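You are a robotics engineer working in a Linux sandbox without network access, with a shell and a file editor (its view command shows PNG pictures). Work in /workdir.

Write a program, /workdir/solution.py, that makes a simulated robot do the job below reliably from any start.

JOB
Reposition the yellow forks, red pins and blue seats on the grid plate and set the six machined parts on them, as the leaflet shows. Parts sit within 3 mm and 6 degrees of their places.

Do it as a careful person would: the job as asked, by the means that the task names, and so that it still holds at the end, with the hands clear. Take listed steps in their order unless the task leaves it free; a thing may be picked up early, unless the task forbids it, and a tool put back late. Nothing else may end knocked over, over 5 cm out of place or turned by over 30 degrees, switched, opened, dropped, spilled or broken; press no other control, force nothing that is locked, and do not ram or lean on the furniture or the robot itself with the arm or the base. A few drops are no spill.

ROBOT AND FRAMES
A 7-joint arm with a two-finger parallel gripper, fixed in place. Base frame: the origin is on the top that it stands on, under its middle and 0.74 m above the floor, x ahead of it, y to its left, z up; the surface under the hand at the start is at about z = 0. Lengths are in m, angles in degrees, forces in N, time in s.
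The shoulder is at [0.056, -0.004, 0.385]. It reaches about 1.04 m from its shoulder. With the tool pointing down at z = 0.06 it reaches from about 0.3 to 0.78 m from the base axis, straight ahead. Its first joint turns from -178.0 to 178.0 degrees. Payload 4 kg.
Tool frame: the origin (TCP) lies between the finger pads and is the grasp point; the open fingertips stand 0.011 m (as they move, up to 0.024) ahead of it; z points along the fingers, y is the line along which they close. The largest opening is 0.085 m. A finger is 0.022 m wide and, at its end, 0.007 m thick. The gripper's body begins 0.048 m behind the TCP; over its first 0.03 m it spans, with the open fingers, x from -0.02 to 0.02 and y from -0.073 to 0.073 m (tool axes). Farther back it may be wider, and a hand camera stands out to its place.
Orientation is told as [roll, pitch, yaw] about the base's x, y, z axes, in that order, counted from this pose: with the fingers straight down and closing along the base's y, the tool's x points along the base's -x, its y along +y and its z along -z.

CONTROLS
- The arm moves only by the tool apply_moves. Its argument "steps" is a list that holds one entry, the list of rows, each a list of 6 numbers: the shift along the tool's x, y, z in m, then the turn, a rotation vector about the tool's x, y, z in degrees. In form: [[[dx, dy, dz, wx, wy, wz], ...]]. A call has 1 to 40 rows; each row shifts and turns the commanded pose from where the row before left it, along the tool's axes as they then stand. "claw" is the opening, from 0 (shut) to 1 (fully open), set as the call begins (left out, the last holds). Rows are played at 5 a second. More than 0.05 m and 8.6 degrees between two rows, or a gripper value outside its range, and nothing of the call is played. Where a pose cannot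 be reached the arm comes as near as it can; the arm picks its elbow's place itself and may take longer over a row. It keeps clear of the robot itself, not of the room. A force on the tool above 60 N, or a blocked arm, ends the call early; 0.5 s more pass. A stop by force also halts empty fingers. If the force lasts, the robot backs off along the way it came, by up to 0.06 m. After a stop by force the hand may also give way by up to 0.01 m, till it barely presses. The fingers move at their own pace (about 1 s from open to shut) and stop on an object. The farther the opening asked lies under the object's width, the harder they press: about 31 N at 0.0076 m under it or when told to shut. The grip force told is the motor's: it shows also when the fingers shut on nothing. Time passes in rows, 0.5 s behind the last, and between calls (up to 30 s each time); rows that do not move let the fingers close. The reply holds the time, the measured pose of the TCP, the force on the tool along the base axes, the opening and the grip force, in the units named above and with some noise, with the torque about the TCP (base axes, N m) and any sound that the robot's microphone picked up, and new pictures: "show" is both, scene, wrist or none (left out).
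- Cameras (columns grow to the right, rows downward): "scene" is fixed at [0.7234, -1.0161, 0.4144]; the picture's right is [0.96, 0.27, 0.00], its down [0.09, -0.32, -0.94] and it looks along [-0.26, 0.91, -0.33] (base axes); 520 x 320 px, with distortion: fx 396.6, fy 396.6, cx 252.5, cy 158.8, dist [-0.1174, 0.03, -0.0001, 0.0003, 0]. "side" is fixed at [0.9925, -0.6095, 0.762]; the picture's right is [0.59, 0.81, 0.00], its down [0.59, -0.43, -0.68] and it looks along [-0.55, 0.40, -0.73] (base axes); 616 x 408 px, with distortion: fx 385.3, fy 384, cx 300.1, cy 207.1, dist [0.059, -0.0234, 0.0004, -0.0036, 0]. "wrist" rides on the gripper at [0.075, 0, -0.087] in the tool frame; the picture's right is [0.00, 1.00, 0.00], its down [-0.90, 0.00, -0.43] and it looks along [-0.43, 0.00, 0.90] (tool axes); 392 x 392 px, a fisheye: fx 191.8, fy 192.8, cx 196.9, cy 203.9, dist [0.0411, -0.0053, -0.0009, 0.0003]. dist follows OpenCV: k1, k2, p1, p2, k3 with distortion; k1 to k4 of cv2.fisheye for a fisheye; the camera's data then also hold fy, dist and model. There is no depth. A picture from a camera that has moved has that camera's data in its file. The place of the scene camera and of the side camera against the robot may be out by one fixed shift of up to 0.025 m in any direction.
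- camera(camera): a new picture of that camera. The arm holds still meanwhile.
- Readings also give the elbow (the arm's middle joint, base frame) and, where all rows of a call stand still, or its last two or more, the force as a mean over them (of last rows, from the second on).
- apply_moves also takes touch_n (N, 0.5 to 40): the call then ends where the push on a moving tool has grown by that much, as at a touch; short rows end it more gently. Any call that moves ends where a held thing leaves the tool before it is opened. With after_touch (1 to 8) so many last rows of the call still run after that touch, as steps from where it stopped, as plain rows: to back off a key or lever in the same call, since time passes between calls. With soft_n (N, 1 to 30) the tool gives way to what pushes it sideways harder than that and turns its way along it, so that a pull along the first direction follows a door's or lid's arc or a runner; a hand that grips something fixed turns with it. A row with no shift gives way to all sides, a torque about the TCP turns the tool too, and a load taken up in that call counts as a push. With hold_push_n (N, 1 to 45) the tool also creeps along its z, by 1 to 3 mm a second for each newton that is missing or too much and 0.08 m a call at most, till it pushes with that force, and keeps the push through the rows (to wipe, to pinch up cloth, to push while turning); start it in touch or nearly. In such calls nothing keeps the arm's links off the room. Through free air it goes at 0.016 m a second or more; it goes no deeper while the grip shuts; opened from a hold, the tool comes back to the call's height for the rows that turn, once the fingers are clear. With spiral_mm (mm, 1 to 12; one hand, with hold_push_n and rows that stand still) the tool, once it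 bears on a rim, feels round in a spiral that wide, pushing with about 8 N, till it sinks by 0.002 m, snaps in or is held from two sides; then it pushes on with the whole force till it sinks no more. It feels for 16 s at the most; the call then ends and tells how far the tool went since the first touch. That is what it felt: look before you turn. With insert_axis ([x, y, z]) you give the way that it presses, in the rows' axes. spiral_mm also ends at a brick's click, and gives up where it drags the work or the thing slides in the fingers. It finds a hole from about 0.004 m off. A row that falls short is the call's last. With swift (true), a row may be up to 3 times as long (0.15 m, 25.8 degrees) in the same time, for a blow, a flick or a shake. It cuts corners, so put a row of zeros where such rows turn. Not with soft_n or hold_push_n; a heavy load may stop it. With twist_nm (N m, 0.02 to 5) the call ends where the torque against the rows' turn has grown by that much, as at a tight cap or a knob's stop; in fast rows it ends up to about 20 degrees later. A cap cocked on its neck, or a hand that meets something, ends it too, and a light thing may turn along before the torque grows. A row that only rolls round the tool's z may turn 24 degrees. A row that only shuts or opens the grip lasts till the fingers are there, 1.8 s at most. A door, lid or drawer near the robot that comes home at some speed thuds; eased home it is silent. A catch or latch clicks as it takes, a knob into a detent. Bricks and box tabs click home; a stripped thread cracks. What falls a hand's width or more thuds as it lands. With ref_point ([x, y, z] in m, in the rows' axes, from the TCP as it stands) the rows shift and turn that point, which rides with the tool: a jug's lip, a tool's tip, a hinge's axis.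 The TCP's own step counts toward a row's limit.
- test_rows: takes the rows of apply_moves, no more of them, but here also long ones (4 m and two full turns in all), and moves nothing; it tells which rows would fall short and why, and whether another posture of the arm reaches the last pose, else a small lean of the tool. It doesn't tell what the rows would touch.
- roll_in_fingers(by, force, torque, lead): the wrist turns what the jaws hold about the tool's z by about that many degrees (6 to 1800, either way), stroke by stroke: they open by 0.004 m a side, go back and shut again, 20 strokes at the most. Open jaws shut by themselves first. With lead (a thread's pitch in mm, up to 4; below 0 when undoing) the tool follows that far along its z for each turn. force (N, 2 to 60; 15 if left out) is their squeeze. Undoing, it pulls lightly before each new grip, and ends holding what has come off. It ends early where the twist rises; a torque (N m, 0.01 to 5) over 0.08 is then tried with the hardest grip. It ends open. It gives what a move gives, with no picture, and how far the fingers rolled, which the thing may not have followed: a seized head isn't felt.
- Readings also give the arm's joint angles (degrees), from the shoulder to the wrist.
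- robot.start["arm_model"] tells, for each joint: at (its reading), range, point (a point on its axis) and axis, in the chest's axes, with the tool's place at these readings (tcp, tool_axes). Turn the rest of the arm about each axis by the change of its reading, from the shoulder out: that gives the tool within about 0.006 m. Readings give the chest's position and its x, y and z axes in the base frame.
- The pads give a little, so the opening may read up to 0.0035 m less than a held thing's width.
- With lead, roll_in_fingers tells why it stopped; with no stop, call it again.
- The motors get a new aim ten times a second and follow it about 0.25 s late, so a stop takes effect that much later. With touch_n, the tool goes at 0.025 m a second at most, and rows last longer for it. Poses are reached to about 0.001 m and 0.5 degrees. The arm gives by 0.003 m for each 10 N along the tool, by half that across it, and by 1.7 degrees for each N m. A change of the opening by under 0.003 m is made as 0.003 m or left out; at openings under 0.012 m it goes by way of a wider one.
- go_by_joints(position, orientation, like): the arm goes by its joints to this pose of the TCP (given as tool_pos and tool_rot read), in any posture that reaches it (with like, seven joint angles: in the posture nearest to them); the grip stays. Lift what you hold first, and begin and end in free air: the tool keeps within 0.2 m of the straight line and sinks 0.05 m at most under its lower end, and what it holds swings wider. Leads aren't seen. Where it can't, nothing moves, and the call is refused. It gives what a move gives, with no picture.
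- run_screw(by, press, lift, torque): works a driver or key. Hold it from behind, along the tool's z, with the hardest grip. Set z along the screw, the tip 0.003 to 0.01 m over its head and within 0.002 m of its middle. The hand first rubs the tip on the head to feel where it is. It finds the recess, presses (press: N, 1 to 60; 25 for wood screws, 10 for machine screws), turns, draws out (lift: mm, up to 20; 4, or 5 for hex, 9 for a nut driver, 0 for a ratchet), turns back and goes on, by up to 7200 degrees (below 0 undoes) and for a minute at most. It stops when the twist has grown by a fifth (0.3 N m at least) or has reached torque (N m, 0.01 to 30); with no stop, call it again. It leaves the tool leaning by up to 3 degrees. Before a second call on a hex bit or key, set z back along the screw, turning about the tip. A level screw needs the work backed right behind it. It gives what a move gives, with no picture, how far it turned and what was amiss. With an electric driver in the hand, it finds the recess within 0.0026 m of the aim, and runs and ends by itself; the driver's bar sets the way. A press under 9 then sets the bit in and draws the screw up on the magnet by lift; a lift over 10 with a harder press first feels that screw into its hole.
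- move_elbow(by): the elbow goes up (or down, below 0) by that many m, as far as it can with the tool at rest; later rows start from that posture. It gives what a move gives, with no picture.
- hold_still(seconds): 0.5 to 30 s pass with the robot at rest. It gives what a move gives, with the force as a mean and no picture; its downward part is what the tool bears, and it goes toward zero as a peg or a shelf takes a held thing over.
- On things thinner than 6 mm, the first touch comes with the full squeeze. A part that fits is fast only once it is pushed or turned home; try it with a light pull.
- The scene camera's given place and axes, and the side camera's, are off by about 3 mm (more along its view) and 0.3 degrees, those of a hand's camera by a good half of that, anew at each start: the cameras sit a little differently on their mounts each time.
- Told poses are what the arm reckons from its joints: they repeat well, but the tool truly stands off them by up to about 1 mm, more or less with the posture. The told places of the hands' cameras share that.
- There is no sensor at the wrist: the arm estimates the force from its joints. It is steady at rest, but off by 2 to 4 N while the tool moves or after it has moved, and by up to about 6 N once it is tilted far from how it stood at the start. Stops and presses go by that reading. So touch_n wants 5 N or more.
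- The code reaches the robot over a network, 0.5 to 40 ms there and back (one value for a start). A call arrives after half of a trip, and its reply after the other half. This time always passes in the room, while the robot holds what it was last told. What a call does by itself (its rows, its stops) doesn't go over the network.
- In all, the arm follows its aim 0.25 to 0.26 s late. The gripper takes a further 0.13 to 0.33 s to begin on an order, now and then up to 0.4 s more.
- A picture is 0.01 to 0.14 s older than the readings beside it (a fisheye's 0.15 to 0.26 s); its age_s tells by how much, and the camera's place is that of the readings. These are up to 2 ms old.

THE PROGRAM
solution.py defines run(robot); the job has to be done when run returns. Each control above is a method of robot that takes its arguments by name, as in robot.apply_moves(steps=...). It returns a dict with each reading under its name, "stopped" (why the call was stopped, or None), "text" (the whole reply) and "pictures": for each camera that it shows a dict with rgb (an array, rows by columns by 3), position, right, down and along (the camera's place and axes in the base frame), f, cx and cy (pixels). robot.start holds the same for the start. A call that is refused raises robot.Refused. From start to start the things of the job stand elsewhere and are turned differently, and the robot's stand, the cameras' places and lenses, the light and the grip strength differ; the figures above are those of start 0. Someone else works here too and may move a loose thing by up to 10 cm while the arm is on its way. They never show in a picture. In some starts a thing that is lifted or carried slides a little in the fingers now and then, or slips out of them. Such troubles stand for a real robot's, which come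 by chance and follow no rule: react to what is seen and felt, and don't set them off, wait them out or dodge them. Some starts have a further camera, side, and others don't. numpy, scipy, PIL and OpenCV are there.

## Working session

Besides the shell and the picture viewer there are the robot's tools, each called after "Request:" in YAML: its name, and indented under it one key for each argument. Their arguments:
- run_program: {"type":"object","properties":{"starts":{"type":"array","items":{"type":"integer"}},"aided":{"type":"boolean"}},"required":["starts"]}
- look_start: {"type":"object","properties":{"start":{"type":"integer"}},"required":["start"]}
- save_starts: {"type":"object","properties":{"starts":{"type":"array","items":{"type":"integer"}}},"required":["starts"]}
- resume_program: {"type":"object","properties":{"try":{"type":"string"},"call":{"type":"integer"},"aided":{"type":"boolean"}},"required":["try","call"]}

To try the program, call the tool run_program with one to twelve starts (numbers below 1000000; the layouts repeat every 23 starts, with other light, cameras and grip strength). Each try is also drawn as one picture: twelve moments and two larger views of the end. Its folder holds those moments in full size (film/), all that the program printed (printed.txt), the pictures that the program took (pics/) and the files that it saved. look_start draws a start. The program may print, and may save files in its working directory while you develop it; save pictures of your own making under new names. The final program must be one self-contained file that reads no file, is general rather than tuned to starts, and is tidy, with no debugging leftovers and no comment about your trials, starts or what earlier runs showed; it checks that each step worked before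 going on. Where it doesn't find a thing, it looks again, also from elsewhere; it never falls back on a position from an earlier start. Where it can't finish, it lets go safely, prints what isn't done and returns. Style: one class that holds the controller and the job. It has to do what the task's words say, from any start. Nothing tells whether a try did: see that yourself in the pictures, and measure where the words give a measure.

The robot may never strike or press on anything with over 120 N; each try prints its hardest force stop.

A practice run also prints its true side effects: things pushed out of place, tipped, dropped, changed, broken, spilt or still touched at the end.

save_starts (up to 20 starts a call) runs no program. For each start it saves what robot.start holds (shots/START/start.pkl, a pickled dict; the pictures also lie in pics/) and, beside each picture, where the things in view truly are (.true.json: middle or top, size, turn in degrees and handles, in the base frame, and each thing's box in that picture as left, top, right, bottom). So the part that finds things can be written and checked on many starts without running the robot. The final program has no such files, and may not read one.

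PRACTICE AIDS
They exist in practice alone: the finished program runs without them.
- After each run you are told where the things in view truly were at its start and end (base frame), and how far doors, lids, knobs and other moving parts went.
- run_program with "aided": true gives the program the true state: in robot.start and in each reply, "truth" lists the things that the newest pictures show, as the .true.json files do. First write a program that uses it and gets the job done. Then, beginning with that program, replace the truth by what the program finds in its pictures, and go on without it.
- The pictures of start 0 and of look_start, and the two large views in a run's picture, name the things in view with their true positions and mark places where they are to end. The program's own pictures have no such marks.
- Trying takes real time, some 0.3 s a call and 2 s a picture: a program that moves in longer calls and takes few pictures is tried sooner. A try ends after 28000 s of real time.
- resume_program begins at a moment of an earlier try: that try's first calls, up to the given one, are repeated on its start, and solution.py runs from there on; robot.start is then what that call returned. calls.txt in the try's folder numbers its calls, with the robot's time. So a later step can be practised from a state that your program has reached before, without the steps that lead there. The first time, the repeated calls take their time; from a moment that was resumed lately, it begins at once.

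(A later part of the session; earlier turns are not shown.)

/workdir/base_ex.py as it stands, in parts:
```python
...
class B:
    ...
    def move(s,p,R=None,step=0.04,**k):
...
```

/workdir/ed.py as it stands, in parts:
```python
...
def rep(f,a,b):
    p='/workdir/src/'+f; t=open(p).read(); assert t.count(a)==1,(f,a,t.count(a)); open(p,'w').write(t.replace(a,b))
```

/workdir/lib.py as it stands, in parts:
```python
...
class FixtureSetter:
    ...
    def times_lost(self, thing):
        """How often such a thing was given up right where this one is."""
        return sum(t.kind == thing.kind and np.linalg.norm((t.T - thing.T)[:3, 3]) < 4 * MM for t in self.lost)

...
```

```bash
cd /workdir && cat src/l_job.py
```

```text
    # -- planning

    def sits(self, thing, place, slack=1.0):
        """Whether the thing is on the place."""
        if thing.kind != place.kind:
            return False
        goals = self.plate @ place.on_plate @ symmetries(thing.kind)
        off = carry(goals, thing.shape.middle) - carry(thing.T, thing.shape.middle)
        if thing.kind in (*ROUND, "shaft"):
            axis = 0 if thing.kind == "shaft" else 2
            turned = angle_between(goals[:, :3, axis], thing.T[:3, axis])
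        else:
            turned = twist(goals, thing.T)
        return bool(np.any((np.linalg.norm(off, axis=1) < 2.4 * MM * slack) & (turned < 4.5 * slack)))

    def is_placed(self, thing):
        return any(self.sits(thing, place) for place in self.places)

    def has_rolled(self, thing):
        """Whether the thing is the shaft, in its forks, with no flat lying level."""
        return thing.kind == "shaft" and self.is_placed(thing) and \
            angle_between(up_in("shaft", 0, 0), thing.T[2, :3]).min() > 5.3

    def filled(self, place):
        return any(self.sits(thing, place) for thing in self.things)

    def stations(self, thing, places, room, without=()):
        """The stations at those of the places that no stray thing covers."""
        strays = [carry(t.T, t.shape.skin) for t in self.things
                  if not any(t is other for other in (thing, *without)) and not self.is_placed(t)]
        strays = np.concatenate(strays or [np.full((1, 3), 9.0)]) @ [1, 1j, 0]
        stations = []
        for place in places:
            T = place.T if place.on_plate is None else self.plate @ place.on_plate
            near = strays[abs(strays - T[:2, 3] @ [1, 1j]) < 0.1]
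            if abs(near[:, None] - carry(T, thing.shape.skin) @ [1, 1j, 0]).min(initial=1) > 4 * MM:
                stations.append(make_station(thing, T, room, self.bans))
                stations[-1].place = place
        return stations

    def stopovers(self, thing, room, keep_off=()):
        """Free holes and places on the bench where the thing can be left for a while."""
        holes = []
        for place in hole_places(thing.kind):
            at = carry(self.plate @ place.on_plate, thing.shape.skin)
            if room.transit[map_cells(at)].max() < PLATE_TOP + MARGINS[3] + MM:
                holes.append((abs(np.linalg.norm(at.mean(0)[:2]) - 0.48), place, at.mean(0)))
        holes = [place for _, place, at in sorted(holes, key=lambda h: h[0])
                 if all(np.linalg.norm(at - point) > 0.11 for point in keep_off)]
        ways = [way for lie, way in zip(LYING[thing.kind], thing.shape.ways) if lie in STABLE[thing.kind]]
        bench = [Record(on_plate=None, T=shifted(T, spot)) for spot in free_spots(room, self.plate, 3, keep_off)
                 for way in ways for T in way.T[::3]]
        return holes[:30 if thing.kind == "fork" else 6] + bench

    def plan(self, thing, places, regrip=2 * REGRIP_COST, without=()):
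        """The cost and the first move of the best way for a thing to one of the places.

        Stopovers are considered if the direct way costs more than regrip.
        """
        room = self.room([thing, *without])
        start = make_station(thing, thing.T, room, self.bans, self.tool)
        ends = self.stations(thing, places, room, without)
        way = cheapest_way(thing, start, [], ends)
        if way[0] > regrip and ends and np.isfinite(start.best).any():
            stops = self.stations(thing, self.stopovers(thing, room), room, without)
            way = min(way, cheapest_way(thing, start, stops, ends), key=lambda w: w[0])
        return way

    def plan_with_grasp(self, move):
        """A move that suits the way in which the held thing now sits, or None."""
        hold = inverse(self.grasp)[None]
        grips = Record(hold=hold, heads=hold, width=np.array([move.width]), cost=np.zeros(1), family=np.zeros(1, int))
        thing = Record(kind=self.held.kind, shape=Record(**{**vars(self.held.shape), "grips": grips}))
        room = self.room()
        for places in ([move.place], self.stopovers(thing, room)):
            ends = self.stations(thing, places, room, [self.held])
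            new = cheapest_way(thing, in_the_hand(self.tool @ self.grasp), [], ends)[1]
            if new is not None:
                return new
        return None

    def blockers(self, thing, places):
        """Stray things without which there would be a way for the thing."""
        points = [carry(thing.T, thing.shape.middle)] + [(self.plate @ place.on_plate)[:3, 3] for place in places]
        gaps = [(min(np.linalg.norm(carry(t.T, t.shape.skin) - point, axis=1).min() for point in points), t)
                for t in self.things if t is not thing and not self.is_placed(t)]
        near = [t for gap, t in sorted(gaps, key=lambda g: g[0]) if gap < 0.17]
        if not near or self.plan(thing, places, without=near)[1] is None:
            return []
        for other in near[::-1]:
            fewer = [t for t in near if t is not other]
            if self.plan(thing, places, without=fewer)[1] is not None:
                near = fewer
        return near

    # -- handling

    def hover(self, thing, move):
        """Goes to just short of a grip and looks.  Tells whether the thing and its neighbours are still there."""
        try:
            self.travel(move.pick @ pose(p=-BACK_OFF * Z), claw=move.opening / MAX_OPENING)
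        except Trouble:
            self.bans.append(move.pick)
            raise
        view = self.picture()
        if not self.confirm(thing, view):
            self.bans += [move.pick] * (self.times_lost(thing) > 1)
            return False
        gone = self.review([view])
        if gone:
            self.search(carry(gone[0].T, gone[0].shape.middle), [view])
        return not gone

    def pick(self, thing, move):
        """Grips the thing from the pose over it and lifts it clear."""
        near = move.pick @ pose(p=-14 * MM * Z)
        self.glide([move.pick @ pose(p=-BACK_OFF * Z), near], step=0.012, claw=move.opening / MAX_OPENING)
        self.glide([move.pick], step=0.005, touch_n=10)
        tool = self.tool
        if self.is_at(move.pick, 3.5 * MM, 3):
            self.open_to(0)
        if not -4.5 * MM < self.opening - move.width < 3 * MM:
            self.bans.append(move.pick)
            self.withdraw(move.opening)
            self.find_anew(thing)
            raise Trouble(f"the grip on the {thing.kind} failed")
        off = carry(inverse(move.pick), tool[:3, 3]) * [1, 0, 1]
        self.held, self.picked = thing, tool
        self.grasp = self.gripped = inverse(move.hold @ pose(p=off))
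        self.glide([shifted(self.tool, 18 * MM * Z)], step=0.01)
        rise = np.concatenate([carry(shifted(self.tool, h * Z), self.load_points()) for h in (0.02, 0.04, 0.06, 0.09)])
        if stand_distance(rise).min() < 6 * MM:
            self.glide([self.tool @ pose(p=-BACK_OFF * Z)], step=0.015)

    def withdraw(self, opening):
        """Opens the fingers and draws them back."""
        if self.held is not None:
            self.held.T, self.held = self.tool @ self.grasp, None
        self.open_to(opening)
        self.glide([self.tool @ pose(p=-BACK_OFF * Z)], step=0.02, rest=SETTLE)

    def measure_grasp(self, view, trust):
        """Sees how the thing sits in the fingers.

        It counts as sitting as it was gripped unless the picture says otherwise;
        the more trust there is, the plainer the picture has to show a turn.
        """
        shape, axes, pivot = self.held.shape, self.tool[:3, :3], self.tool @ pose(p=10 * MM * Z)
        gripped, last, turned = self.tool @ self.gripped, self.tool @ self.grasp, axes @ self.picked[:3, :3].T
        downs = [-Z] + [-turned[:, 2]] * bool(turned[2, 2] < 0.8)
        slides = [0 * Z] + [far * MM * down for far in (5, 10, 16) for down in downs]
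        starts = [shifted(pivot @ pose(turn(Y, angle)) @ inverse(pivot) @ last, slide)
                  for angle in (0, -12, 12, -25, 25) for slide in slides]
        fits = [fit_pose(shape, gripped, [view], (1.5, 1.5, 0.6, 0.7, 0.7, 1), turned, 4)]
        fits += [fit_pose(shape, start, [view], (4, 0.7, 4, 2, 6, 2), axes, 6) for start in starts]
        trust *= soft(fits[0][1], 0.3, 0.2)
        ends = [ends_agree(shape, T, [view]) if self.held.kind in ROUND else 0 for T, _ in fits]
        merits = [quality + ends[k] / 3 - trust * min(twist(T, gripped) / 55, 0.3) - 0.1 * (k > 0)
                  for k, (T, quality) in enumerate(fits)]
        T, quality = fits[np.argmax(merits)]
        if quality > 0.3:
            self.grasp = inverse(self.tool) @ T

    def aim(self, move, plate):
        """The tool's pose that sets the held thing on its place."""
        goal = plate @ inverse(self.plate) @ move.goal
        if self.held.kind in (*ROUND, "shaft"):
            axis, play = (X, 0.1) if self.held.kind == "shaft" else (Z, 20)
            spins = pose(turn(axis, np.arange(-play, play, 0.25)))
            goal = goal @ spins[np.argmin(twist(goal @ spins, self.tool @ self.grasp))]
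        return goal @ inverse(self.grasp)

    def push_home(self, home, depth):
        """Slides the held thing down onto its place.  Tells whether it got there."""
        press = MM if self.held.kind == "shaft" else 3.5 * MM
        self.glide([shifted(home, (depth + 3 * MM) * Z)], step=0.01)
        self.glide([shifted(home, (depth - 2 * MM) * Z), shifted(home, -press * Z)], step=0.003, touch_n=15)
        if self.tool[2, 3] - home[2, 3] > 3 * MM:
            self.note(self.robot.apply_moves(steps=[[[0.0] * 6] * 5], hold_push_n=10, spiral_mm=4,
                                             insert_axis=(-self.tool[2, :3]).tolist()))
        return self.tool[2, 3] - home[2, 3] < 3 * MM

    def lower(self, goal):
        """Takes the held thing to the bench, feels for it and lets go."""
        self.travel(shifted(goal, 0.015 * Z))
        self.glide([shifted(goal, -0.035 * Z)], step=0.004, touch_n=10)
        self.grasp = inverse(self.tool) @ shifted(self.tool @ self.grasp, (goal - self.tool)[2, 3] * Z)
        self.glide([shifted(self.tool, MM * Z)])
        self.withdraw(self.opening + ROOM_TO_OPEN)

    def put(self, move):
        """Carries the held thing to its place, sets it there and lets go."""
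        planned, home, trust = self.grasp, move.goal @ inverse(self.grasp), 1.0
        for _ in range(7):
            if move.place.on_plate is None:
                return self.lower(home)
            over = (move.place.depth + 19 * MM) * Z
            if self.is_at(shifted(home, over), 0.04, 25):
                rise = max(0, home[2, 3] + over[2] - self.tool[2, 3])
                self.glide([shifted(self.tool, rise * Z), shifted(home, over)], step=0.01, rest=SETTLE)
            else:
                self.travel(shifted(home, over))
            view = self.picture()
            self.measure_grasp(view, trust)
            middle = self.held.shape.middle
            slid = np.linalg.norm(carry(planned, middle) - carry(self.grasp, middle))
            if slid > 4 * MM or twist(planned, self.grasp) > 8:
                planned, move = self.grasp, self.plan_with_grasp(move)
                if move is None:
                    break
                home = move.goal @ inverse(self.grasp)
                continue
            home = self.aim(move, plate_as_seen(view, self.plate))
            if self.is_at(shifted(home, over), 5 * MM, 5):
                if self.push_home(home, move.place.depth):
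                    self.glide([shifted(self.tool, MM * Z)])
                    return self.withdraw(move.width + ROOM_TO_OPEN)
                trust /= 3
        raise Trouble(f"the {self.held.kind} did not go onto its place")

    def set_down(self):
        """Lowers the held thing onto a free spot of the bench; it may hang lower in the fingers than it was gripped."""
        self.grasp = inverse(self.tool) @ shifted(self.tool @ self.grasp, -0.02 * Z)
        for spot in free_spots(self.room(), self.plate, 3):
            for R in (self.tool[:3, :3], turn(Z, heading(spot) - heading(self.tool[:3, 3])) @ self.tool[:3, :3],
                      turn(Z, heading(spot) + 90) @ DOWN):
                at = self.load_points() @ R.T
                goal = pose(R, spot - at[np.argmin(at[:, 2])])
                if np.isfinite(postures(goal)[1]).any():
                    return self.lower(goal)
        raise Trouble("no free spot was found on the bench")

    def recover(self):
        """After a mishap: empties the hand, and finds what it held."""
        thing, self.reading = self.held, self.robot.hold_still(seconds=1.0)
        if self.opening > 2.5 * MM:
            self.glide([shifted(self.tool, 0.03 * Z)], step=0.015)
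            self.set_down()
            self.confirm(thing, self.picture())
        else:
            self.held, spot = None, self.tool[:3, 3]
            self.forget(thing)
            above = shifted(self.tool, max(0.03, 0.13 - spot[2]) * Z)
            if not self.glide([above], step=0.02):
                self.glide([above], step=0.02)
            self.open_to(MAX_OPENING)
            self.search(spot)

    def drag(self, thing):
        """Draws a thing that can't be gripped toward more room, with the fingertips on its back."""
        tool, by = plan_drag(thing, self.room([thing]), self.plate)
        if tool is None:
            raise Trouble(f"no grip was found for the {thing.kind}")
        self.open_to(0)
        self.travel(shifted(tool, 0.015 * Z))
        self.glide([shifted(tool, -4 * MM * Z)], step=0.003, touch_n=6)
        self.glide([shifted(self.tool, by)], step=0.004, hold_push_n=6, insert_axis=(-self.tool[2, :3]).tolist())
        self.glide([shifted(self.tool, 0.05 * Z)], step=0.02)
        self.open_to(MAX_OPENING)

    # -- the job

    def bring(self, thing, places):
        """Makes the first move of the thing's way to one of the places.  Tells whether there is a way."""
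        if thing.lead < 0.3 and self.times_lost(thing) < 2:
            view = self.look_at(carry(thing.T, thing.shape.middle), 0.17)
            if view is not None and not self.confirm(thing, view):
                return True
        for looks in range(5):
            move = self.plan(thing, places, REGRIP_COST * (2 if thing is not self.last else 5))[1]
            if move is None:
                return False
            if not (looks and self.is_at(move.pick @ pose(p=-BACK_OFF * Z), 15 * MM, 16)):
                planned = thing.T
                if not self.hover(thing, move):
                    break
                if looks < 2 or mean_shift(thing.shape, planned, thing.T) > 2.5 * MM:
                    continue
            self.pick(thing, move)
            self.bans.append(move.goal @ move.hold)
            self.put(move)
            self.bans, self.last = [], thing
            self.confirm(thing, self.squared(self.picture()))
            break
        return True

    def make_way(self, thing, places):
        """Where no grip suits: looks more closely; after that, moves what is in the way or drags the thing free."""
        middle = carry(thing.T, thing.shape.middle)
        if np.linalg.norm(self.studied - middle) < 8 * MM:
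            busy = [middle] + [(self.plate @ place.on_plate)[:3, 3] for place in self.places]
            blockers = self.blockers(thing, places)
            if any(self.bring(other, self.stopovers(other, self.room([other]), busy)) for other in blockers):
                return
            thing = (blockers + [thing])[0]
            self.drag(thing)
        self.studied, self.bans = middle, []
        self.find_anew(thing)

    def advance(self, spare, places):
        """Does the next thing toward getting one of the spare things onto one of the places."""
        costs = np.array([self.plan(thing, places, np.inf)[0] for thing in spare])
        # Awkward things go first, while the plate is still empty round their places.
        order = np.argsort(np.where(costs < 2 * REGRIP_COST, -costs, -np.inf))
        order = sorted(order, key=lambda k: spare[k] is not self.last)
        if not any(self.bring(spare[k], places) for k in order):
            self.make_way(spare[order[0]], places)

    def open_places(self):
        """The unfilled places of the first step that isn't done."""
        unfilled = ([p for p in step if not self.filled(p)] for step in self.steps)
        return next((places for places in unfilled if places), [])

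    def fill_places(self):
        """Works through the steps in their order; a mishap is put right before going on."""
        tries = collections.Counter()
        while places := self.open_places():
            kind = places[0].kind
            tries[kind, len(places)] += 1
            if tries[kind, len(places)] > 24:
                raise Trouble(f"the {kind} would not go on")
            spare = [t for t in self.things if t.kind == kind and not self.is_placed(t)]
            rolled = next(filter(self.has_rolled, self.things), None)
            try:
                if self.held:
                    self.recover()
                elif rolled and tries["rolled"] < 3:
                    tries["rolled"] += 1
                    self.bring(rolled, [place for place in self.places if place.kind == rolled.kind])
                elif spare:
                    self.advance(spare, places)
                elif not self.comb_bench(kind):
                    break
            except (Trouble, self.robot.Refused) as trouble:
                print(f"Trying again: {trouble}.")
        if places:
            raise Trouble(f"a {places[0].kind} is nowhere to be seen")

    def inspect(self):
        """Looks once more at the machined parts; each can only lie right if what bears it does."""
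        views = [self.look_at(carry(self.plate, [x, y, 0.02]), 0.22) for x, y in ((-0.09, -0.01), (0.12, 0.05))]
        views = [self.squared(view) for view in views if view is not None]
        for thing in [t for t in self.things if t.kind not in PEGGED]:
            middle = carry(thing.T, thing.shape.middle)
            near = self.clear_views(thing, views)
            if not near or not self.is_placed(fit := self.refit(thing, near[:1])) or fit.quality < 0.45:
                view = self.look_at(middle, 0.17, unlike=near)
                if view is not None:
                    self.confirm(thing, self.squared(view))

    def leave(self):
        """Lets go of whatever is in the hand and lifts the hand clear."""
        for _ in range(3):
            try:
                if self.held:
                    self.recover()
                return self.glide([shifted(self.tool, max(0, 0.2 - self.tool[2, 3]) * Z)], claw=1.0)
            except (Trouble, self.robot.Refused) as trouble:
                print(f"While letting go: {trouble}.")

    def do_job(self):
        try:
            self.take_stock()
            for _ in range(3):
                self.fill_places()
                self.inspect()
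                if not self.open_places():
                    break
        except Exception as trouble:
            print(f"Stopping: {trouble}.")
        self.leave()
        undone = [f"{p.kind} at {'-'.join(p.holes)}" for p in self.places if not self.filled(p)]
        print(f"Not done: {', '.join(undone)}." if undone else "All is in place.")
```

```bash
cd /workdir && cat src/k_ctl.py
```

```text
# ---------------------------------------------------------------- the robot

SETTLE = 4  # rows of rest before a picture, which is older than the readings beside it


class Trouble(Exception):
    """A step that did not come off."""


class FixtureSetter:
    """The controller and the job."""

    def __init__(self, robot):
        self.robot = robot
        self.reading = robot.start
        self.shapes = make_shapes()
        self.mount = np.eye(4)
        self.white = np.ones(3)
        self.plate = None
        self.floor = np.zeros(MAP_SIZE, np.float32)
        self.walls = np.zeros(MAP_SIZE, np.float32)
        self.leaflet = None
        self.things = []
        self.lost = []
        self.held = None
        self.grasp = None
        self.gripped = None
        self.picked = None
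        self.camera = carry(inverse(self.tool), robot.start["pictures"]["wrist"]["position"])
        self.bans = []
        self.last = None
        self.studied = np.zeros(3)
        self.steps = [[make_place(*row) for row in step] for step in STEPS]
        self.places = sum(self.steps, [])

    # -- moving

    @property
    def tool(self):
        R = Rotation.from_euler("xyz", self.reading["tool_rot"], degrees=True).as_matrix() @ DOWN
        return pose(R, self.reading["tool_pos"])

    @property
    def opening(self):
        return self.reading["gripper_width"]

    @property
    def joints(self):
        return np.array(self.reading["joint angles"], float)

    def note(self, reading):
        """Keeps a reading, and notices when the held thing slips."""
        before, self.reading = self.opening, reading
        if self.held is not None and (before - self.opening > 4 * MM or "left the tool" in str(reading["stopped"])):
            raise Trouble(f"the {self.held.kind} slipped")

    def glide(self, goals, step=0.04, rest=0, **options):
        """Moves straight through the poses.  Tells whether it got to the end unstopped."""
        rows, T = [], self.tool
        for goal in goals:
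            shift, spin = goal[:3, 3] - T[:3, 3], rotation_vector(T[:3, :3].T @ goal[:3, :3])
            count = int(max(np.linalg.norm(shift) / step, np.degrees(np.linalg.norm(spin)) / 8)) + 1
            for k in range(count):
                R = T[:3, :3] @ Rotation.from_rotvec(spin * k / count).as_matrix()
                rows.append(np.r_[R.T @ shift / count, np.degrees(spin) / count].tolist())
            T = goal
        rows += [[0.0] * 6] * rest
        for k in range(0, len(rows), 40):
            self.note(self.robot.apply_moves(steps=[rows[k:k + 40]], **options))
            if self.reading["stopped"]:
                return False
        return True

    def open_to(self, width):
        self.glide([], rest=1, claw=float(np.clip(width / MAX_OPENING, 0, 1)))

    def room(self, without=(), extra=()):
        solids = [carry(t.T, t.shape.solid) for t in self.things if t is not self.held
                  and not any(t is other for other in without)]
        return make_room(self.floor, self.walls, solids + list(extra))

    def load_points(self):
        """Points on the hand and on what it holds, in the tool frame."""
        points = hand_points(self.opening)[::2]
        return points if self.held is None else np.r_[points, carry(self.grasp, self.held.shape.skin)]

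    def posture(self):
        """The present posture, as it would be with the elbow straight up."""
        both = postures(self.tool)[0][0]
        return both[np.argmin(abs(both - self.joints).sum(1))]

    def go_by_joints(self, q):
        T = forward(q)[0]
        angles = Rotation.from_matrix(T[:3, :3] @ DOWN).as_euler("xyz", degrees=True)
        self.note(self.robot.go_by_joints(position=T[:3, 3].tolist(), orientation=angles.tolist(), like=q.tolist()))
        if self.reading["stopped"]:
            self.glide([shifted(self.tool, 0.05 * Z)], step=0.02)
            raise Trouble("the arm was stopped on its way")

    def swing(self, qa, qb, splits=3):
        """Goes by the joints from one posture to another, in parts that keep near a straight line."""
        path = forward(np.linspace(qa, qb, 21))[0][:, :3, 3]
        direct = np.linalg.norm(path - np.linspace(path[0], path[-1], 21), axis=1).max() < 0.15
        if not splits or direct and path[:, 2].min() > min(path[0, 2], path[-1, 2]) - 0.035:
            try:
                return self.go_by_joints(qb)
            except self.robot.Refused:
                if not splits:
                    raise Trouble("the arm refused a move") from None
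        self.swing(qa, (qa + qb) / 2, splits - 1)
        self.swing((qa + qb) / 2, qb, splits - 1)

    def retreat(self):
        """Gets the arm out of a tight spot: up, and round toward the plate."""
        here, room, points = self.tool, self.room(), self.load_points()
        swing = np.clip(wrap(heading(self.plate[:3, 3]) - heading(here[:3, 3])), -20, 20)
        out = unit(here[:3, 3] * [1, 1, 0]) * np.clip(0.55 - np.hypot(*here[:2, 3]), -0.08, 0.08)
        share = np.linspace(0, 1, 9)
        for rise in (0.02, 0.06, 0.12, 0.2, 0.3):
            path = pose(turn(Z, swing * share)) @ shifted(here, rise * Z + share[:, None] * out)
            if crowding(room, carry(path, points)).max() < 2:
                self.glide(path[::4], step=0.02)
                return

    def route_from_above(self, top, ends, **options):
        """Rises to a pose, or farther, till there is a way by the joints from wherever the arm has put its elbow."""
        room, points = self.room(), self.load_points()
        for rise in (0.004, 0.04, 0.09, None, None):
            if rise is None:
                self.retreat()
            else:
                self.glide([shifted(top, rise * Z)], **options)
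            if stops := find_route(room, points, [(0, self.joints)], ends):
                return stops
        raise Trouble("no clear way for the arm")

    def travel(self, goal, **options):
        """Rises, goes over to above the goal and comes down to it."""
        room, points, now = self.room(), self.load_points(), self.posture()
        starts = [(cost, q) for cost, q, _ in ways_off(self.tool, room, points) if abs(q - now).max() < 100]
        ends = [(cost, q) for cost, q, sure in ways_off(goal, room, points) if sure]
        if not ends:
            raise Trouble("no clear way for the arm")
        stops = np.array(find_route(room, points, starts, ends) or [self.joints])
        # In rows the arm swings its elbow out as it likes, so only short and simple ways are gone in rows.
        rolled = abs(np.diff([self.joints, *stops], axis=0))[:, ::2].sum(0).max()
        if len(stops) == 2 and rolled < 28 and abs(stops[:, 5]).min() > 14:
            between = np.linspace(*stops, 2 + int(abs(stops[1] - stops[0]).max() / 12))
            self.glide([*forward(between)[0], goal], rest=SETTLE, **options)
        else:
            stops = self.route_from_above(forward(stops[0])[0] if len(stops) > 1 else self.tool, ends, **options)
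            for a, b in zip(stops, stops[1:]):
                self.swing(a, b)
            self.glide([goal], rest=SETTLE)
        if not self.is_at(goal, 8 * MM, 3):
            raise Trouble("the arm did not get where it should")

    def is_at(self, goal, distance, degrees):
        return np.linalg.norm((goal - self.tool)[:3, 3]) < distance and twist(goal, self.tool) < degrees

    # -- looking

    def picture(self):
        shot = self.robot.camera(camera="wrist")["pictures"]["wrist"]
        view = make_view(shot, self.mount, self.tool, self.opening)
        classify(view, self.white)
        if self.leaflet is not None:
            weigh(view, self.plate, self.leaflet)
        return view

    def squared(self, view):
        """The view, moved so that the plate's holes in it lie where they belong."""
        view.T = self.plate @ inverse(plate_as_seen(view, self.plate)) @ view.T
        return view

    def look_at(self, target, distance, side=None, unlike=()):
        """Takes a picture of a point, from as straight above as is handy.

        side is the heading that the camera should have; unlike are views that
        this one should differ from.
        """
        eyes = target - SLANTS[:, :, 2] * distance
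        R = SLANTS @ turn(Y, 8)
        goals = pose(R, eyes - R @ self.camera)
        q, strain = postures(goals)
        room = self.room()
        cost = strain + abs(q - self.posture()).max(2) / 90 + arm_crowding(room, q) / 2
        cost = cost.min(1) + (angle_between(SLANTS[:, :, 2], -Z) / 25) ** 2
        if side is not None:
            cost += (wrap(heading(R[:, :, 0]) - side) / 50) ** 2
        for view in unlike:
            cost += 6 * np.clip(1 - angle_between(view.T[:3, 3] - target, eyes - target) / 30, 0, 1)
        sight = np.linspace(eyes, target + 0.05 * Z, 30, axis=1)
        cost += 5 * ((room.tops[map_cells(sight)] > sight[..., 2]) | (stand_distance(sight) <= 0)).any(1)
        points = self.load_points()
        usable = [k for k in np.argsort(cost)[:150] if np.isfinite(cost[k])]
        at = carry(goals[usable], points)
        clear = (room.transit[map_cells(at)] < at[..., 2]).all(1) & (stand_distance(at).min(1, initial=1) > 0.02)
        for k in np.array(usable, int)[clear][:3]:
            try:
                self.travel(goals[k])
                return self.picture()
            except Trouble:
                continue
        return None

    def find_the_plate(self):
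        """Finds the plate and, from it, where the bench ends."""
        pictures = self.robot.start["pictures"]
        plates = (find_plate(make_view(pictures[name])) for name in ("wrist", "side", "scene") if name in pictures)
        self.plate = next((T for T in plates if T is not None), None)
        self.walls[:] = 0.23
        for way, side in itertools.product((0, 25, -25), (90, 0)):
            if self.plate is None:
                view = self.look_at(turn(Z, way) @ [0.5, 0, 0], 0.48, side)
                self.plate = view and find_plate(view)
        if self.plate is None:
            raise Trouble("the plate was not found")
        self.set_plate(self.plate)
        local = carry(inverse(self.plate), map_grid().reshape(-1, 3)).reshape(*MAP_SIZE, 3)
        behind = local[..., 1] - PLATE_HALF[1]
        self.walls = np.select([behind > 0.27, behind > 0.05], [1.0, np.minimum(0.09 + 2 * (behind - 0.05), 0.28)],
                               0.09).astype(np.float32)

    def set_plate(self, plate):
        self.plate = plate
        local = (map_grid() - plate[:3, 3]) @ plate[:3, :3]
        self.floor = (np.all(abs(local[..., :2]) < PLATE_HALF, -1) * PLATE_TOP).astype(np.float32)

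    def survey(self):
        """Pictures the whole bench from above."""
        spots = [(0, 0.03, 0), (0.33, 0.08, -90), (0.33, -0.2, -90), (0, -0.22, -90), (-0.33, -0.2, 90),
                 (-0.33, 0.08, 90), (0, 0.05, 180)]
        views = []
        for x, y, side in spots:
            target = carry(self.plate, [x, y, -PLATE_TOP])
            while stand_distance(target + 0.08 * Z) < 0.06:
                target[:2] += unit(target[:2] - PLATFORM.mean(0)[:2]) * 0.01
            views.append(self.look_at(target, 0.33, heading(self.plate[:3, 0]) + side))
        return [view for view in views if view is not None]

    def take_stock(self):
        """Measures the plate, the camera, the leaflet and every thing on the bench."""
        self.find_the_plate()
        views = self.survey()
        plate = next((T for T in map(find_plate, views) if T is not None), self.plate)
        plate, self.mount = calibrate(views, plate)
        self.set_plate(plate)
        self.white = white_balance(views, plate)
        for view in views:
            view.T = view.told @ self.mount
            classify(view, self.white)
        self.measure_leaflet(views)
        self.walls = wall_heights(map_grid(), plate, self.leaflet)
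        self.discover(views, plate[:3, 3], 0.62)

    def measure_leaflet(self, views):
        leaflet = find_leaflet(views, self.plate)
        self.leaflet = self.leaflet if leaflet is None else leaflet
        if self.leaflet is None:
            raise Trouble("the leaflet was not found")
        for view in views:
            weigh(view, self.plate, self.leaflet)

    def missing(self):
        return [kind for kind, count in COUNTS.items() for _ in range(count - sum(t.kind == kind for t in self.things))]

    def recall(self, hopes, views, least):
        """Adds to the known things those missing ones that the views show where they are hoped to be."""
        for thing in hopes:
            near = self.clear_views(thing, views) if thing.kind in self.missing() else []
            if len(near) > 1:
                fit, second = sorted((self.refit(thing, [view]) for view in near), key=lambda fit: -fit.quality)[:2]
                placed = self.is_placed(fit)
                agreed = placed and self.is_placed(second) or mean_shift(fit.shape, fit.T, second.T) < 4 * MM
                if agreed and second.quality > 0.8 * least and fit.quality > least + 0.2 * (not placed) \
                        and self.has_room(fit):
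                    self.things.append(fit)

    def discover(self, views, middle, reach):
        """Adds to the known things those missing ones that the views show near a point, and what these cover."""
        parts = {t.kind for t in self.lost} - set(PEGGED)
        self.recall(self.lost[::-1] + [self.as_placed(p) for p in self.places if p.kind in parts], views, 0.42)
        phantoms = [t for t in self.lost if self.times_lost(t) > 3]
        self.things += recognise(self.shapes, self.missing(), self.things + phantoms, views, self.plate,
                                 self.leaflet, middle, reach)
        for thing in self.lost:
            if thing.kind in PEGGED and thing.kind in self.missing() and self.is_placed(thing) \
                    and self.has_room(thing) and any(touching(thing, t) for t in self.things if t.kind not in PEGGED):
                self.things.append(make_thing(thing.kind, thing.shape, thing.T))

    def has_room(self, fit, instead=None):
        """Whether a thing can be where a fit puts it, for all the other things."""
        return not any(overlap(fit, t) for t in self.things
                       if t is not instead and (t.kind == fit.kind or not self.is_placed(t)))

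    def clear_views(self, thing, views):
        """Those of the views that show the thing from near by, with little in front of it."""
        points, clear = carry(thing.T, thing.shape.inner), []
        around, others = self.neighbours(thing, 0.36), self.neighbours(thing)
        points = points[points[:, 2] >= np.percentile(points[:, 2], 35)]
        for view in best_views(views, points.mean(0)):
            eye = view.T[:3, 3]
            covered = np.any([~in_sight(view, points)] + [hidden(*other, points, eye) for other in around], 0)
            if np.linalg.norm(eye - points.mean(0)) < 0.36 and covered.mean() < 0.25 \
                    and visible_edges(thing.shape, thing.T, view, others)[2].sum() > 20:
                clear.append(view)
        return clear

    def review(self, views):
        """Forgets the things that the views show to be gone from where they were, and lists them."""
        seen = [(thing, self.clear_views(thing, views)) for thing in self.things if self.times_lost(thing) < 2]
        gone = [thing for thing, near in seen if near and self.refit(thing, near, 4).quality < 0.2]
        for thing in gone:
            self.forget(thing)
        return gone

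    def forget(self, thing):
        self.things = [t for t in self.things if t is not thing]
        self.lost.append(thing)

    def times_lost(self, thing):
        """How often such a thing was given up right where this one is."""
        return sum(t.kind == thing.kind and np.linalg.norm((t.T - thing.T)[:3, 3]) < 4 * MM for t in self.lost)

    def search(self, spot, views=(), widely=True):
        """Looks for missing things round a spot from several sides, then, if widely, over the whole bench."""
        views = list(views)
        self.walls = np.maximum(self.walls, 0.08)
        try:
            for distance in (0.24, 0.24, 0.32, 0.32):
                view = self.look_at(spot * [1, 1, 0] + PLATE_TOP * Z, distance, unlike=views)
                views += [] if view is None else [self.squared(view)]
                if len(views) > 1:
                    self.review(views)
                    self.discover(views, spot, distance * 0.8)
                if not self.missing():
                    break
            if self.missing() and widely or has_shifted(self.leaflet, views):
                overview = self.survey()
                if has_shifted(self.leaflet, overview):
                    self.measure_leaflet(overview)
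                self.review(overview)
                self.discover(overview, self.plate[:3, 3], 0.78)
                self.recall([self.as_placed(place) for place in self.places], views + overview, 0.3)
        finally:
            self.walls = wall_heights(map_grid(), self.plate, self.leaflet)

    def comb_bench(self, kind):
        """Searches one part of the bench after another.  Tells whether a thing of the kind turned up."""
        before = self.missing().count(kind)
        for k, (x, y) in enumerate(BENCH_PARTS):
            self.search(carry(self.plate, [x, y, 0]), widely=k % 5 == 0)
            if self.missing().count(kind) < before:
                return True
        return False

    def find_anew(self, thing, views=()):
        self.forget(thing)
        self.search(carry(thing.T, thing.shape.middle), views)

    def as_placed(self, place):
        return make_thing(place.kind, self.shapes[place.kind], self.plate @ place.on_plate)

    def neighbours(self, thing, reach=0.12):
        return [(t.shape, t.T) for t in self.things if t is not thing and t is not self.held
                and np.linalg.norm((t.T - thing.T)[:3, 3]) < reach]

    def refit(self, thing, views, reach=6, anew=False):
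        """The thing as the views show it near where it was, or right on its place if that suits them as well.

        With anew, all the other ways in which it could lie there are tried too.
        """
        kind, shape, others = thing.kind, thing.shape, self.neighbours(thing)
        best = fitted_either_way(kind, shape, thing.T, views, reach, others, thing.lead)
        if anew:
            rivals = candidates(kind, shape, views, carry(thing.T, shape.middle) * [1, 1, 0], self.plate, others)
            best = max([best] + [fit for fit in rivals if fit.merit > best.merit + 0.08 and self.has_room(fit, thing)],
                       key=lambda fit: fit.merit)
        for place in self.places:
            if self.sits(thing, place, 3) or self.sits(best, place, 3):
                goals = self.plate @ place.on_plate @ symmetries(kind)
                goal = goals[np.argmin(twist(goals, thing.T))]
                loose = (1, 1, 0.02, 15 if kind == "shaft" else 0.02, 0.02, 1)
                T, quality = fit_pose(shape, goal, views, loose, self.plate[:3, :3], 4, others=others)
                seated = make_thing(kind, shape, T, quality)
                if quality > best.quality - 0.15 and self.sits(seated, place, 1.5):
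                    seated.T = T if kind == "shaft" else goal
                    return seated
        return best

    def confirm(self, thing, view):
        """Measures the thing anew in a close view.  If it isn't there, it is searched for."""
        fit = self.refit(thing, [view], anew=not self.is_placed(thing))
        if fit.quality > (0.33 if mean_shift(thing.shape, thing.T, fit.T) < 3.5 * MM or self.is_placed(fit) else 0.48):
            thing.T, thing.lead = fit.T, fit.lead
            return True
        self.find_anew(thing, [view])
        return False
```

```bash
cd /workdir && cat ed.py && sed -n 160,200p src/f_find.py && sed -n 296,340p src/f_find.py && sed -n 92,112p src/h_plan.py
```

```text
def sub(f,a,b):
    f='/workdir/src/'+f; s=open(f).read(); assert s.count(a)==1,(f,s.count(a),a); open(f,'w').write(s.replace(a,b))
def between(f,a,b,new):
    f='/workdir/src/'+f; s=open(f).read(); i=s.index(a); k=s.index(b,i+1) if b else len(s); open(f,'w').write(s[:i]+new+s[k:])

def rep(f,a,b):
    p='/workdir/src/'+f; t=open(p).read(); assert t.count(a)==1,(f,a,t.count(a)); open(p,'w').write(t.replace(a,b))


def guesses(kind, shape, views, spot, plate, propped, perched):
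    """The likeliest poses of the thing near a spot, going by colour alone.  If perched, it may lie on other things."""
    cell, size = 3 * MM, 2 * np.linalg.norm(shape.skin - shape.middle, axis=1).max()
    slack = int(max(np.ptp(shape.skin, axis=0).max() * 0.3, 12 * MM) / cell)
    half = slack + int((size / 2 + 12 * MM) / cell)
    side = np.arange(-half, half + 1) * cell
    volume = np.stack([colour_share(views, shape.colour, level_grid(side, side, z * cell) + spot)
                       for z in range(int((size + PLATE_TOP + PERCH * perched) / cell) + 3)])
    strides = np.array([1, len(side), len(side) ** 2])
    shifts = level_grid(*[np.arange(-slack, slack + 1)] * 2, 0).reshape(-1, 3)
    local = abs(carry(inverse(plate), spot + shifts * cell)[:, :2]) - PLATE_HALF
    on_plate = local.max(1) < 0
    found = []
    for way in shape.leanings if propped else shape.ways:
        sunk = way.upright and kind in PEGGED
        for level in [0, PLATE_TOP] + [PLATE_TOP - SHANK] * sunk + [PLATE_TOP + PERCH] * perched:
            places = shifts[on_plate if level else local.max(1) > -0.02 * (propped or kind == "fork")]
            if len(places):
                starts = (places + [half, half, 0]).astype(int) @ strides
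                cells = (np.round((p + level * Z) / cell).astype(int) @ strides for p in (way.inner, way.outer))
                inner, outer = (volume.ravel()[starts[:, None, None] + c].mean(2) for c in cells)
                score = inner - 0.6 * outer - way.odd
                i, j = np.unravel_index(np.argmax(score), score.shape)
                found.append((score[i, j], shifted(way.T[j], spot + places[i] * cell + level * Z)))
    return sorted(found, key=lambda f: -f[0])


def best_views(views, point, count=3):
    """The views that show a point best."""
    seeing = [v for v in views if sample(v.usable, project(v, point[None]))[0] > 0.5]
    return sorted(seeing, key=lambda v: np.linalg.norm(v.T[:3, 3] - point) ** 2 / (v.T[2, 3] - point[2]))[:count]


def overlap(thing, other):
    """Whether one thing would be inside another that it doesn't fit into."""
    depth = depth_in(other.shape, carry(inverse(other.T) @ thing.T, thing.shape.skin)).max()
    return depth > 3 * MM and {thing.kind, other.kind} not in MATES or \
        np.linalg.norm(carry(thing.T, thing.shape.middle) - carry(other.T, other.shape.middle)) < 15 * MM

        lead += gain * min(0.17 / np.linalg.norm((views[0].T - fit.T)[:3, 3]), 1)
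        fit = fit if lead >= 0 else rival
        fit.lead = min(abs(lead), 1)
    return fit


def candidates(kind, shape, views, spot, plate, others, propped=False):
    """What the thing's pose may be near a spot, if it lies in a usual way or if it is propped up anyhow."""
    views = best_views(views, spot + 0.025 * Z, 4)
    perched = propped and any(np.hypot(*(T[:3, 3] - spot)[:2]) < 0.05 for _, T in others)
    options = guesses(kind, shape, views, spot, plate, propped, perched) if views else []
    found = []
    for score, T in options[:8 if propped or kind == "fork" else 3]:
        if score > max(0.25, options[0][0] - 0.22):
            if propped:
                T = fit_pose(shape, T, views[:3], (5, 5, 3, 10, 10, 10), others=others)[0]
            fit = fitted_either_way(kind, shape, T, views[:3], 4 if len(views) > 1 else 6, others)
            fit.colour = score + right_stuff(fit, views[:3]) - 0.08 * propped
            found += [fit] * (fit.quality > (0.42 if propped else 0.3))
    return found


def recognise(shapes, wanted, known, views, plate, leaflet, middle, reach):
    """Finds the wanted things (a list of kinds) within reach of a point, apart from the known ones."""
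    found, few = [], len(wanted) < 5
    for kinds in (("pin", "seat", "fork"), ("shaft",), ("brass bush",), ("tie bar", "pillow block"), ROUND[3:]):
        options = []
        for kind in sorted(set(kinds) & set(wanted)):
            colour = shapes[kind].colour
            rest = apart_from(views, known + found, colour) if few else views
            for spot in colour_spots(rest, colour, middle, reach):
                taken = any(np.hypot(*(carry(t.T, t.shape.inner) - spot)[:, :2].T).min() < 12 * MM
                            for t in known + found if not few or t.shape.colour == colour)
                if not taken and wall_heights(spot, plate, leaflet) < 0.02:
                    others = [(t.shape, t.T) for t in known if np.linalg.norm(t.T[:3, 3] - spot) < 0.1]
                    for propped in (False, True)[:1 + few]:
                        options += candidates(kind, shapes[kind], rest, spot, plate, others, propped)
        for option in sorted(options, key=lambda o: -o.merit - o.colour):
            needed = sum(t.kind == option.kind for t in found) < wanted.count(option.kind)
            if needed and option.merit + option.colour > 0.8 and not any(overlap(option, t) for t in known + found) \
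                    and (not few or can_rest(option, known + found, plate, leaflet)):
                found.append(option)
    return found


    """A pose of the thing, with a first estimate of what each grip costs there.

    Where the thing is picked up (hand is then the hand's present pose, and
    grips like it are preferred) the fingers may come in barely open, or askew
    if it lies loose, since they turn it as they close.  Grips like a ban are barred.
    """
    grips, same = thing.shape.grips, symmetries(thing.kind)
    if thing.kind in ROUND and abs(T[2, 2]) < 0.98:
        same = pose(turn(Z, np.degrees(np.arctan2(T[2, 1], T[2, 0])))) @ same
    styles = [(0, ROOM_TO_OPEN, 0)] + [(0, LEAST_ROOM, 2.5)] * (hand is not None)
    under = room.floor[map_cells(carry(T, thing.shape.inner))]
    if hand is not None and under.max() == 0 and thing.kind not in ROUND:
        styles += [(skew, ROOM_TO_OPEN + abs(skew) * 0.8 * MM, abs(skew) / 8) for skew in (-12, 12, -24, 24)]
    middle = pose(p=carry(T, thing.shape.middle))
    poses = np.concatenate([middle @ pose(turn(Z, skew)) @ inverse(middle) @ T @ same for skew, _, _ in styles])
    askew, slack, extra = np.repeat(styles, len(same), 0).T
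    tools = (poses @ grips.heads[:, None]).reshape(-1, 4, 4)
    lean = angle_between(tools[:, :3, 2], -Z)
    cost = (lean / 50) ** 2 + 2 * tools[:, 2, 1] ** 2 + np.tile(extra, len(grips.heads))
    cost += np.where(lean < 80, postures(tools @ pose(p=15 * MM * Z))[1].min(1), np.inf) * 0.5
    if hand is not None:
```

```bash
cd /workdir && ls runs | tail -30; cat odd.sh; cat dl.sh; ls runs/034_start157; cat runs/034_start157/printed.txt | tail -12
```

```text
032_start133
032_start134
032_start135
032_start136
032_start137
032_start138
033_start130
033_start132
033_start134
033_start136
033_start138
033_start139
033_start140
033_start141
033_start142
033_start143
033_start144
033_start145
034_start136
034_start146
034_start148
034_start149
034_start150
034_start151
034_start152
034_start153
034_start154
034_start155
034_start156
034_start157
# unusual lines of runs
for r in "$@"; do for d in runs/$r*; do echo "== $d"; grep -E 'STOP|POSTURE|DRAG|SHORT|SOUND|\*\*\*|forget|RECOVER [a-z]|push False|END' $d/dbg.txt | cut -c1-130 | head -${N:-14}; done; done
# dl.sh run from to : log lines between two call numbers
awk -F'[][ ]' -v a=${2:-0} -v b=${3:-9999} '$1==""{n=$2} n>=a && n<=b' runs/$1*/dbg.txt | grep -v REFUSED | cut -c1-150
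calls.txt
dbg.txt
film
film.png
log.pkl
pics
printed.txt
solution.py
Trying again: no grip was found for the seat.
Trying again: no grip was found for the seat.
Trying again: no grip was found for the seat.
Trying again: no grip was found for the seat.
Trying again: no grip was found for the seat.
Trying again: no grip was found for the seat.
Trying again: no grip was found for the seat.
Trying again: no grip was found for the seat.
Trying again: no grip was found for the seat.
Trying again: no grip was found for the seat.
Stopping: the seat would not go on.
Not done: seat at F3, pillow block at A1-B1, tie bar at C1-D2, shaft at A3-C4, brass bush at E4, steel bush at F3, nylon bush at G4.
```

```bash
cd /workdir && python3 - <<'E'
from ed import rep
rep('l_job.py','''            self.bans += [move.pick] * (self.times_lost(thing) > 1)
''','''            if self.times_lost(thing) > 1:
                self.bans.append(move.pick)
''')
rep('f_find.py','''            found += [fit] * (fit.quality > (0.42 if propped else 0.3))
''','''            if fit.quality > (0.42 if propped else 0.3):
                found.append(fit)
''')
E
grep -n "upright" src/*.py; grep -nE "\] \* (\(|bool|[a-z])" src/*.py | grep -v "\* MM\|\* Z" | cut -c1-160; python3 -c "import numpy; print(numpy.__version__)"
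```

```text
src/b_shapes.py:2:# A thing is a few prisms, in mm, standing upright on the origin, x along it.
src/b_shapes.py:103:    upright = np.r_[[[-34, 22.3], [34, 22.3]], arc(27.5, 68.5, 6.5, 0, 90, 5), [[12.5, 75], [9, 71.5]],
src/b_shapes.py:108:                            prism(upright, "y", 8.3, 22, "yellow"),
src/f_find.py:158:                           upright=roll == pitch == 0, odd=0 if usual else 0.12))
src/f_find.py:176:        sunk = way.upright and kind in PEGGED
src/b_shapes.py:64:        colours += [part.colour] * free.sum()
src/b_shapes.py:68:        colours += ["bore"] * len(ring)
src/b_shapes.py:81:                  sharp=np.sum(edges[:, 2] * edges[:, 3], 1) < 0.7,
src/c_cam.py:26:    return x[..., :2] * gain[..., None] * view.f + view.c
src/d_plate.py:49:            windows.append((inside.sum(), lattice[0] + lattice[1] * way * complex(a + 3, b + 1.5), lattice[1] * way))
src/d_plate.py:83:            pixels.append(project(view, carry(plate, HOLES[k] + np.r_[np.add([x, y], fine) - slack, 0] * step)))
src/e_fit.py:83:    for other, place in [(shape, T)] * (not mirrors) + list(others):
src/e_fit.py:98:    line = pixels[:, None] + normals[:, None] * offsets[:, None]
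src/f_find.py:42:        bench = np.max([sample(v.maps["bench"] * v.usable, project(v, grid)) for v in views], 0)
src/f_find.py:54:    return np.max([sample(v.maps["bench"] * v.usable, project(v, strip)) for v in views], 0, initial=0).mean() > 0.2
src/f_find.py:112:        copies.append(Record(**{**vars(view), "evidence": {colour: view.evidence[colour] * free}}))
src/f_find.py:177:        for level in [0, PLATE_TOP] + [PLATE_TOP - SHANK] * sunk + [PLATE_TOP + PERCH] * perched:
src/g_arm.py:162:        tight = crowding(room, carry(shifted(T, fine[:, None] * way), points))
src/g_arm.py:164:        tops = shifted(T, lifts[:, None] * way)
src/h_plan.py:101:    styles = [(0, ROOM_TO_OPEN, 0)] + [(0, LEAST_ROOM, 2.5)] * (hand is not None)
src/h_plan.py:233:        return [make_place(kind, name, 0, -13, 13) for name in HOLE_NAMES] * (kind in PEGGED)
src/h_plan.py:274:        tools = pose(R, back - R[:, :, 2] * tip_reach(0) + aside[:, None] * by)
src/k_ctl.py:67:        rows += [[0.0] * 6] * rest
src/k_ctl.py:182:        eyes = target - SLANTS[:, :, 2] * distance
src/l_job.py:151:        downs = [-Z] + [-turned[:, 2]] * bool(turned[2, 2] < 0.8)
2.3.5
```

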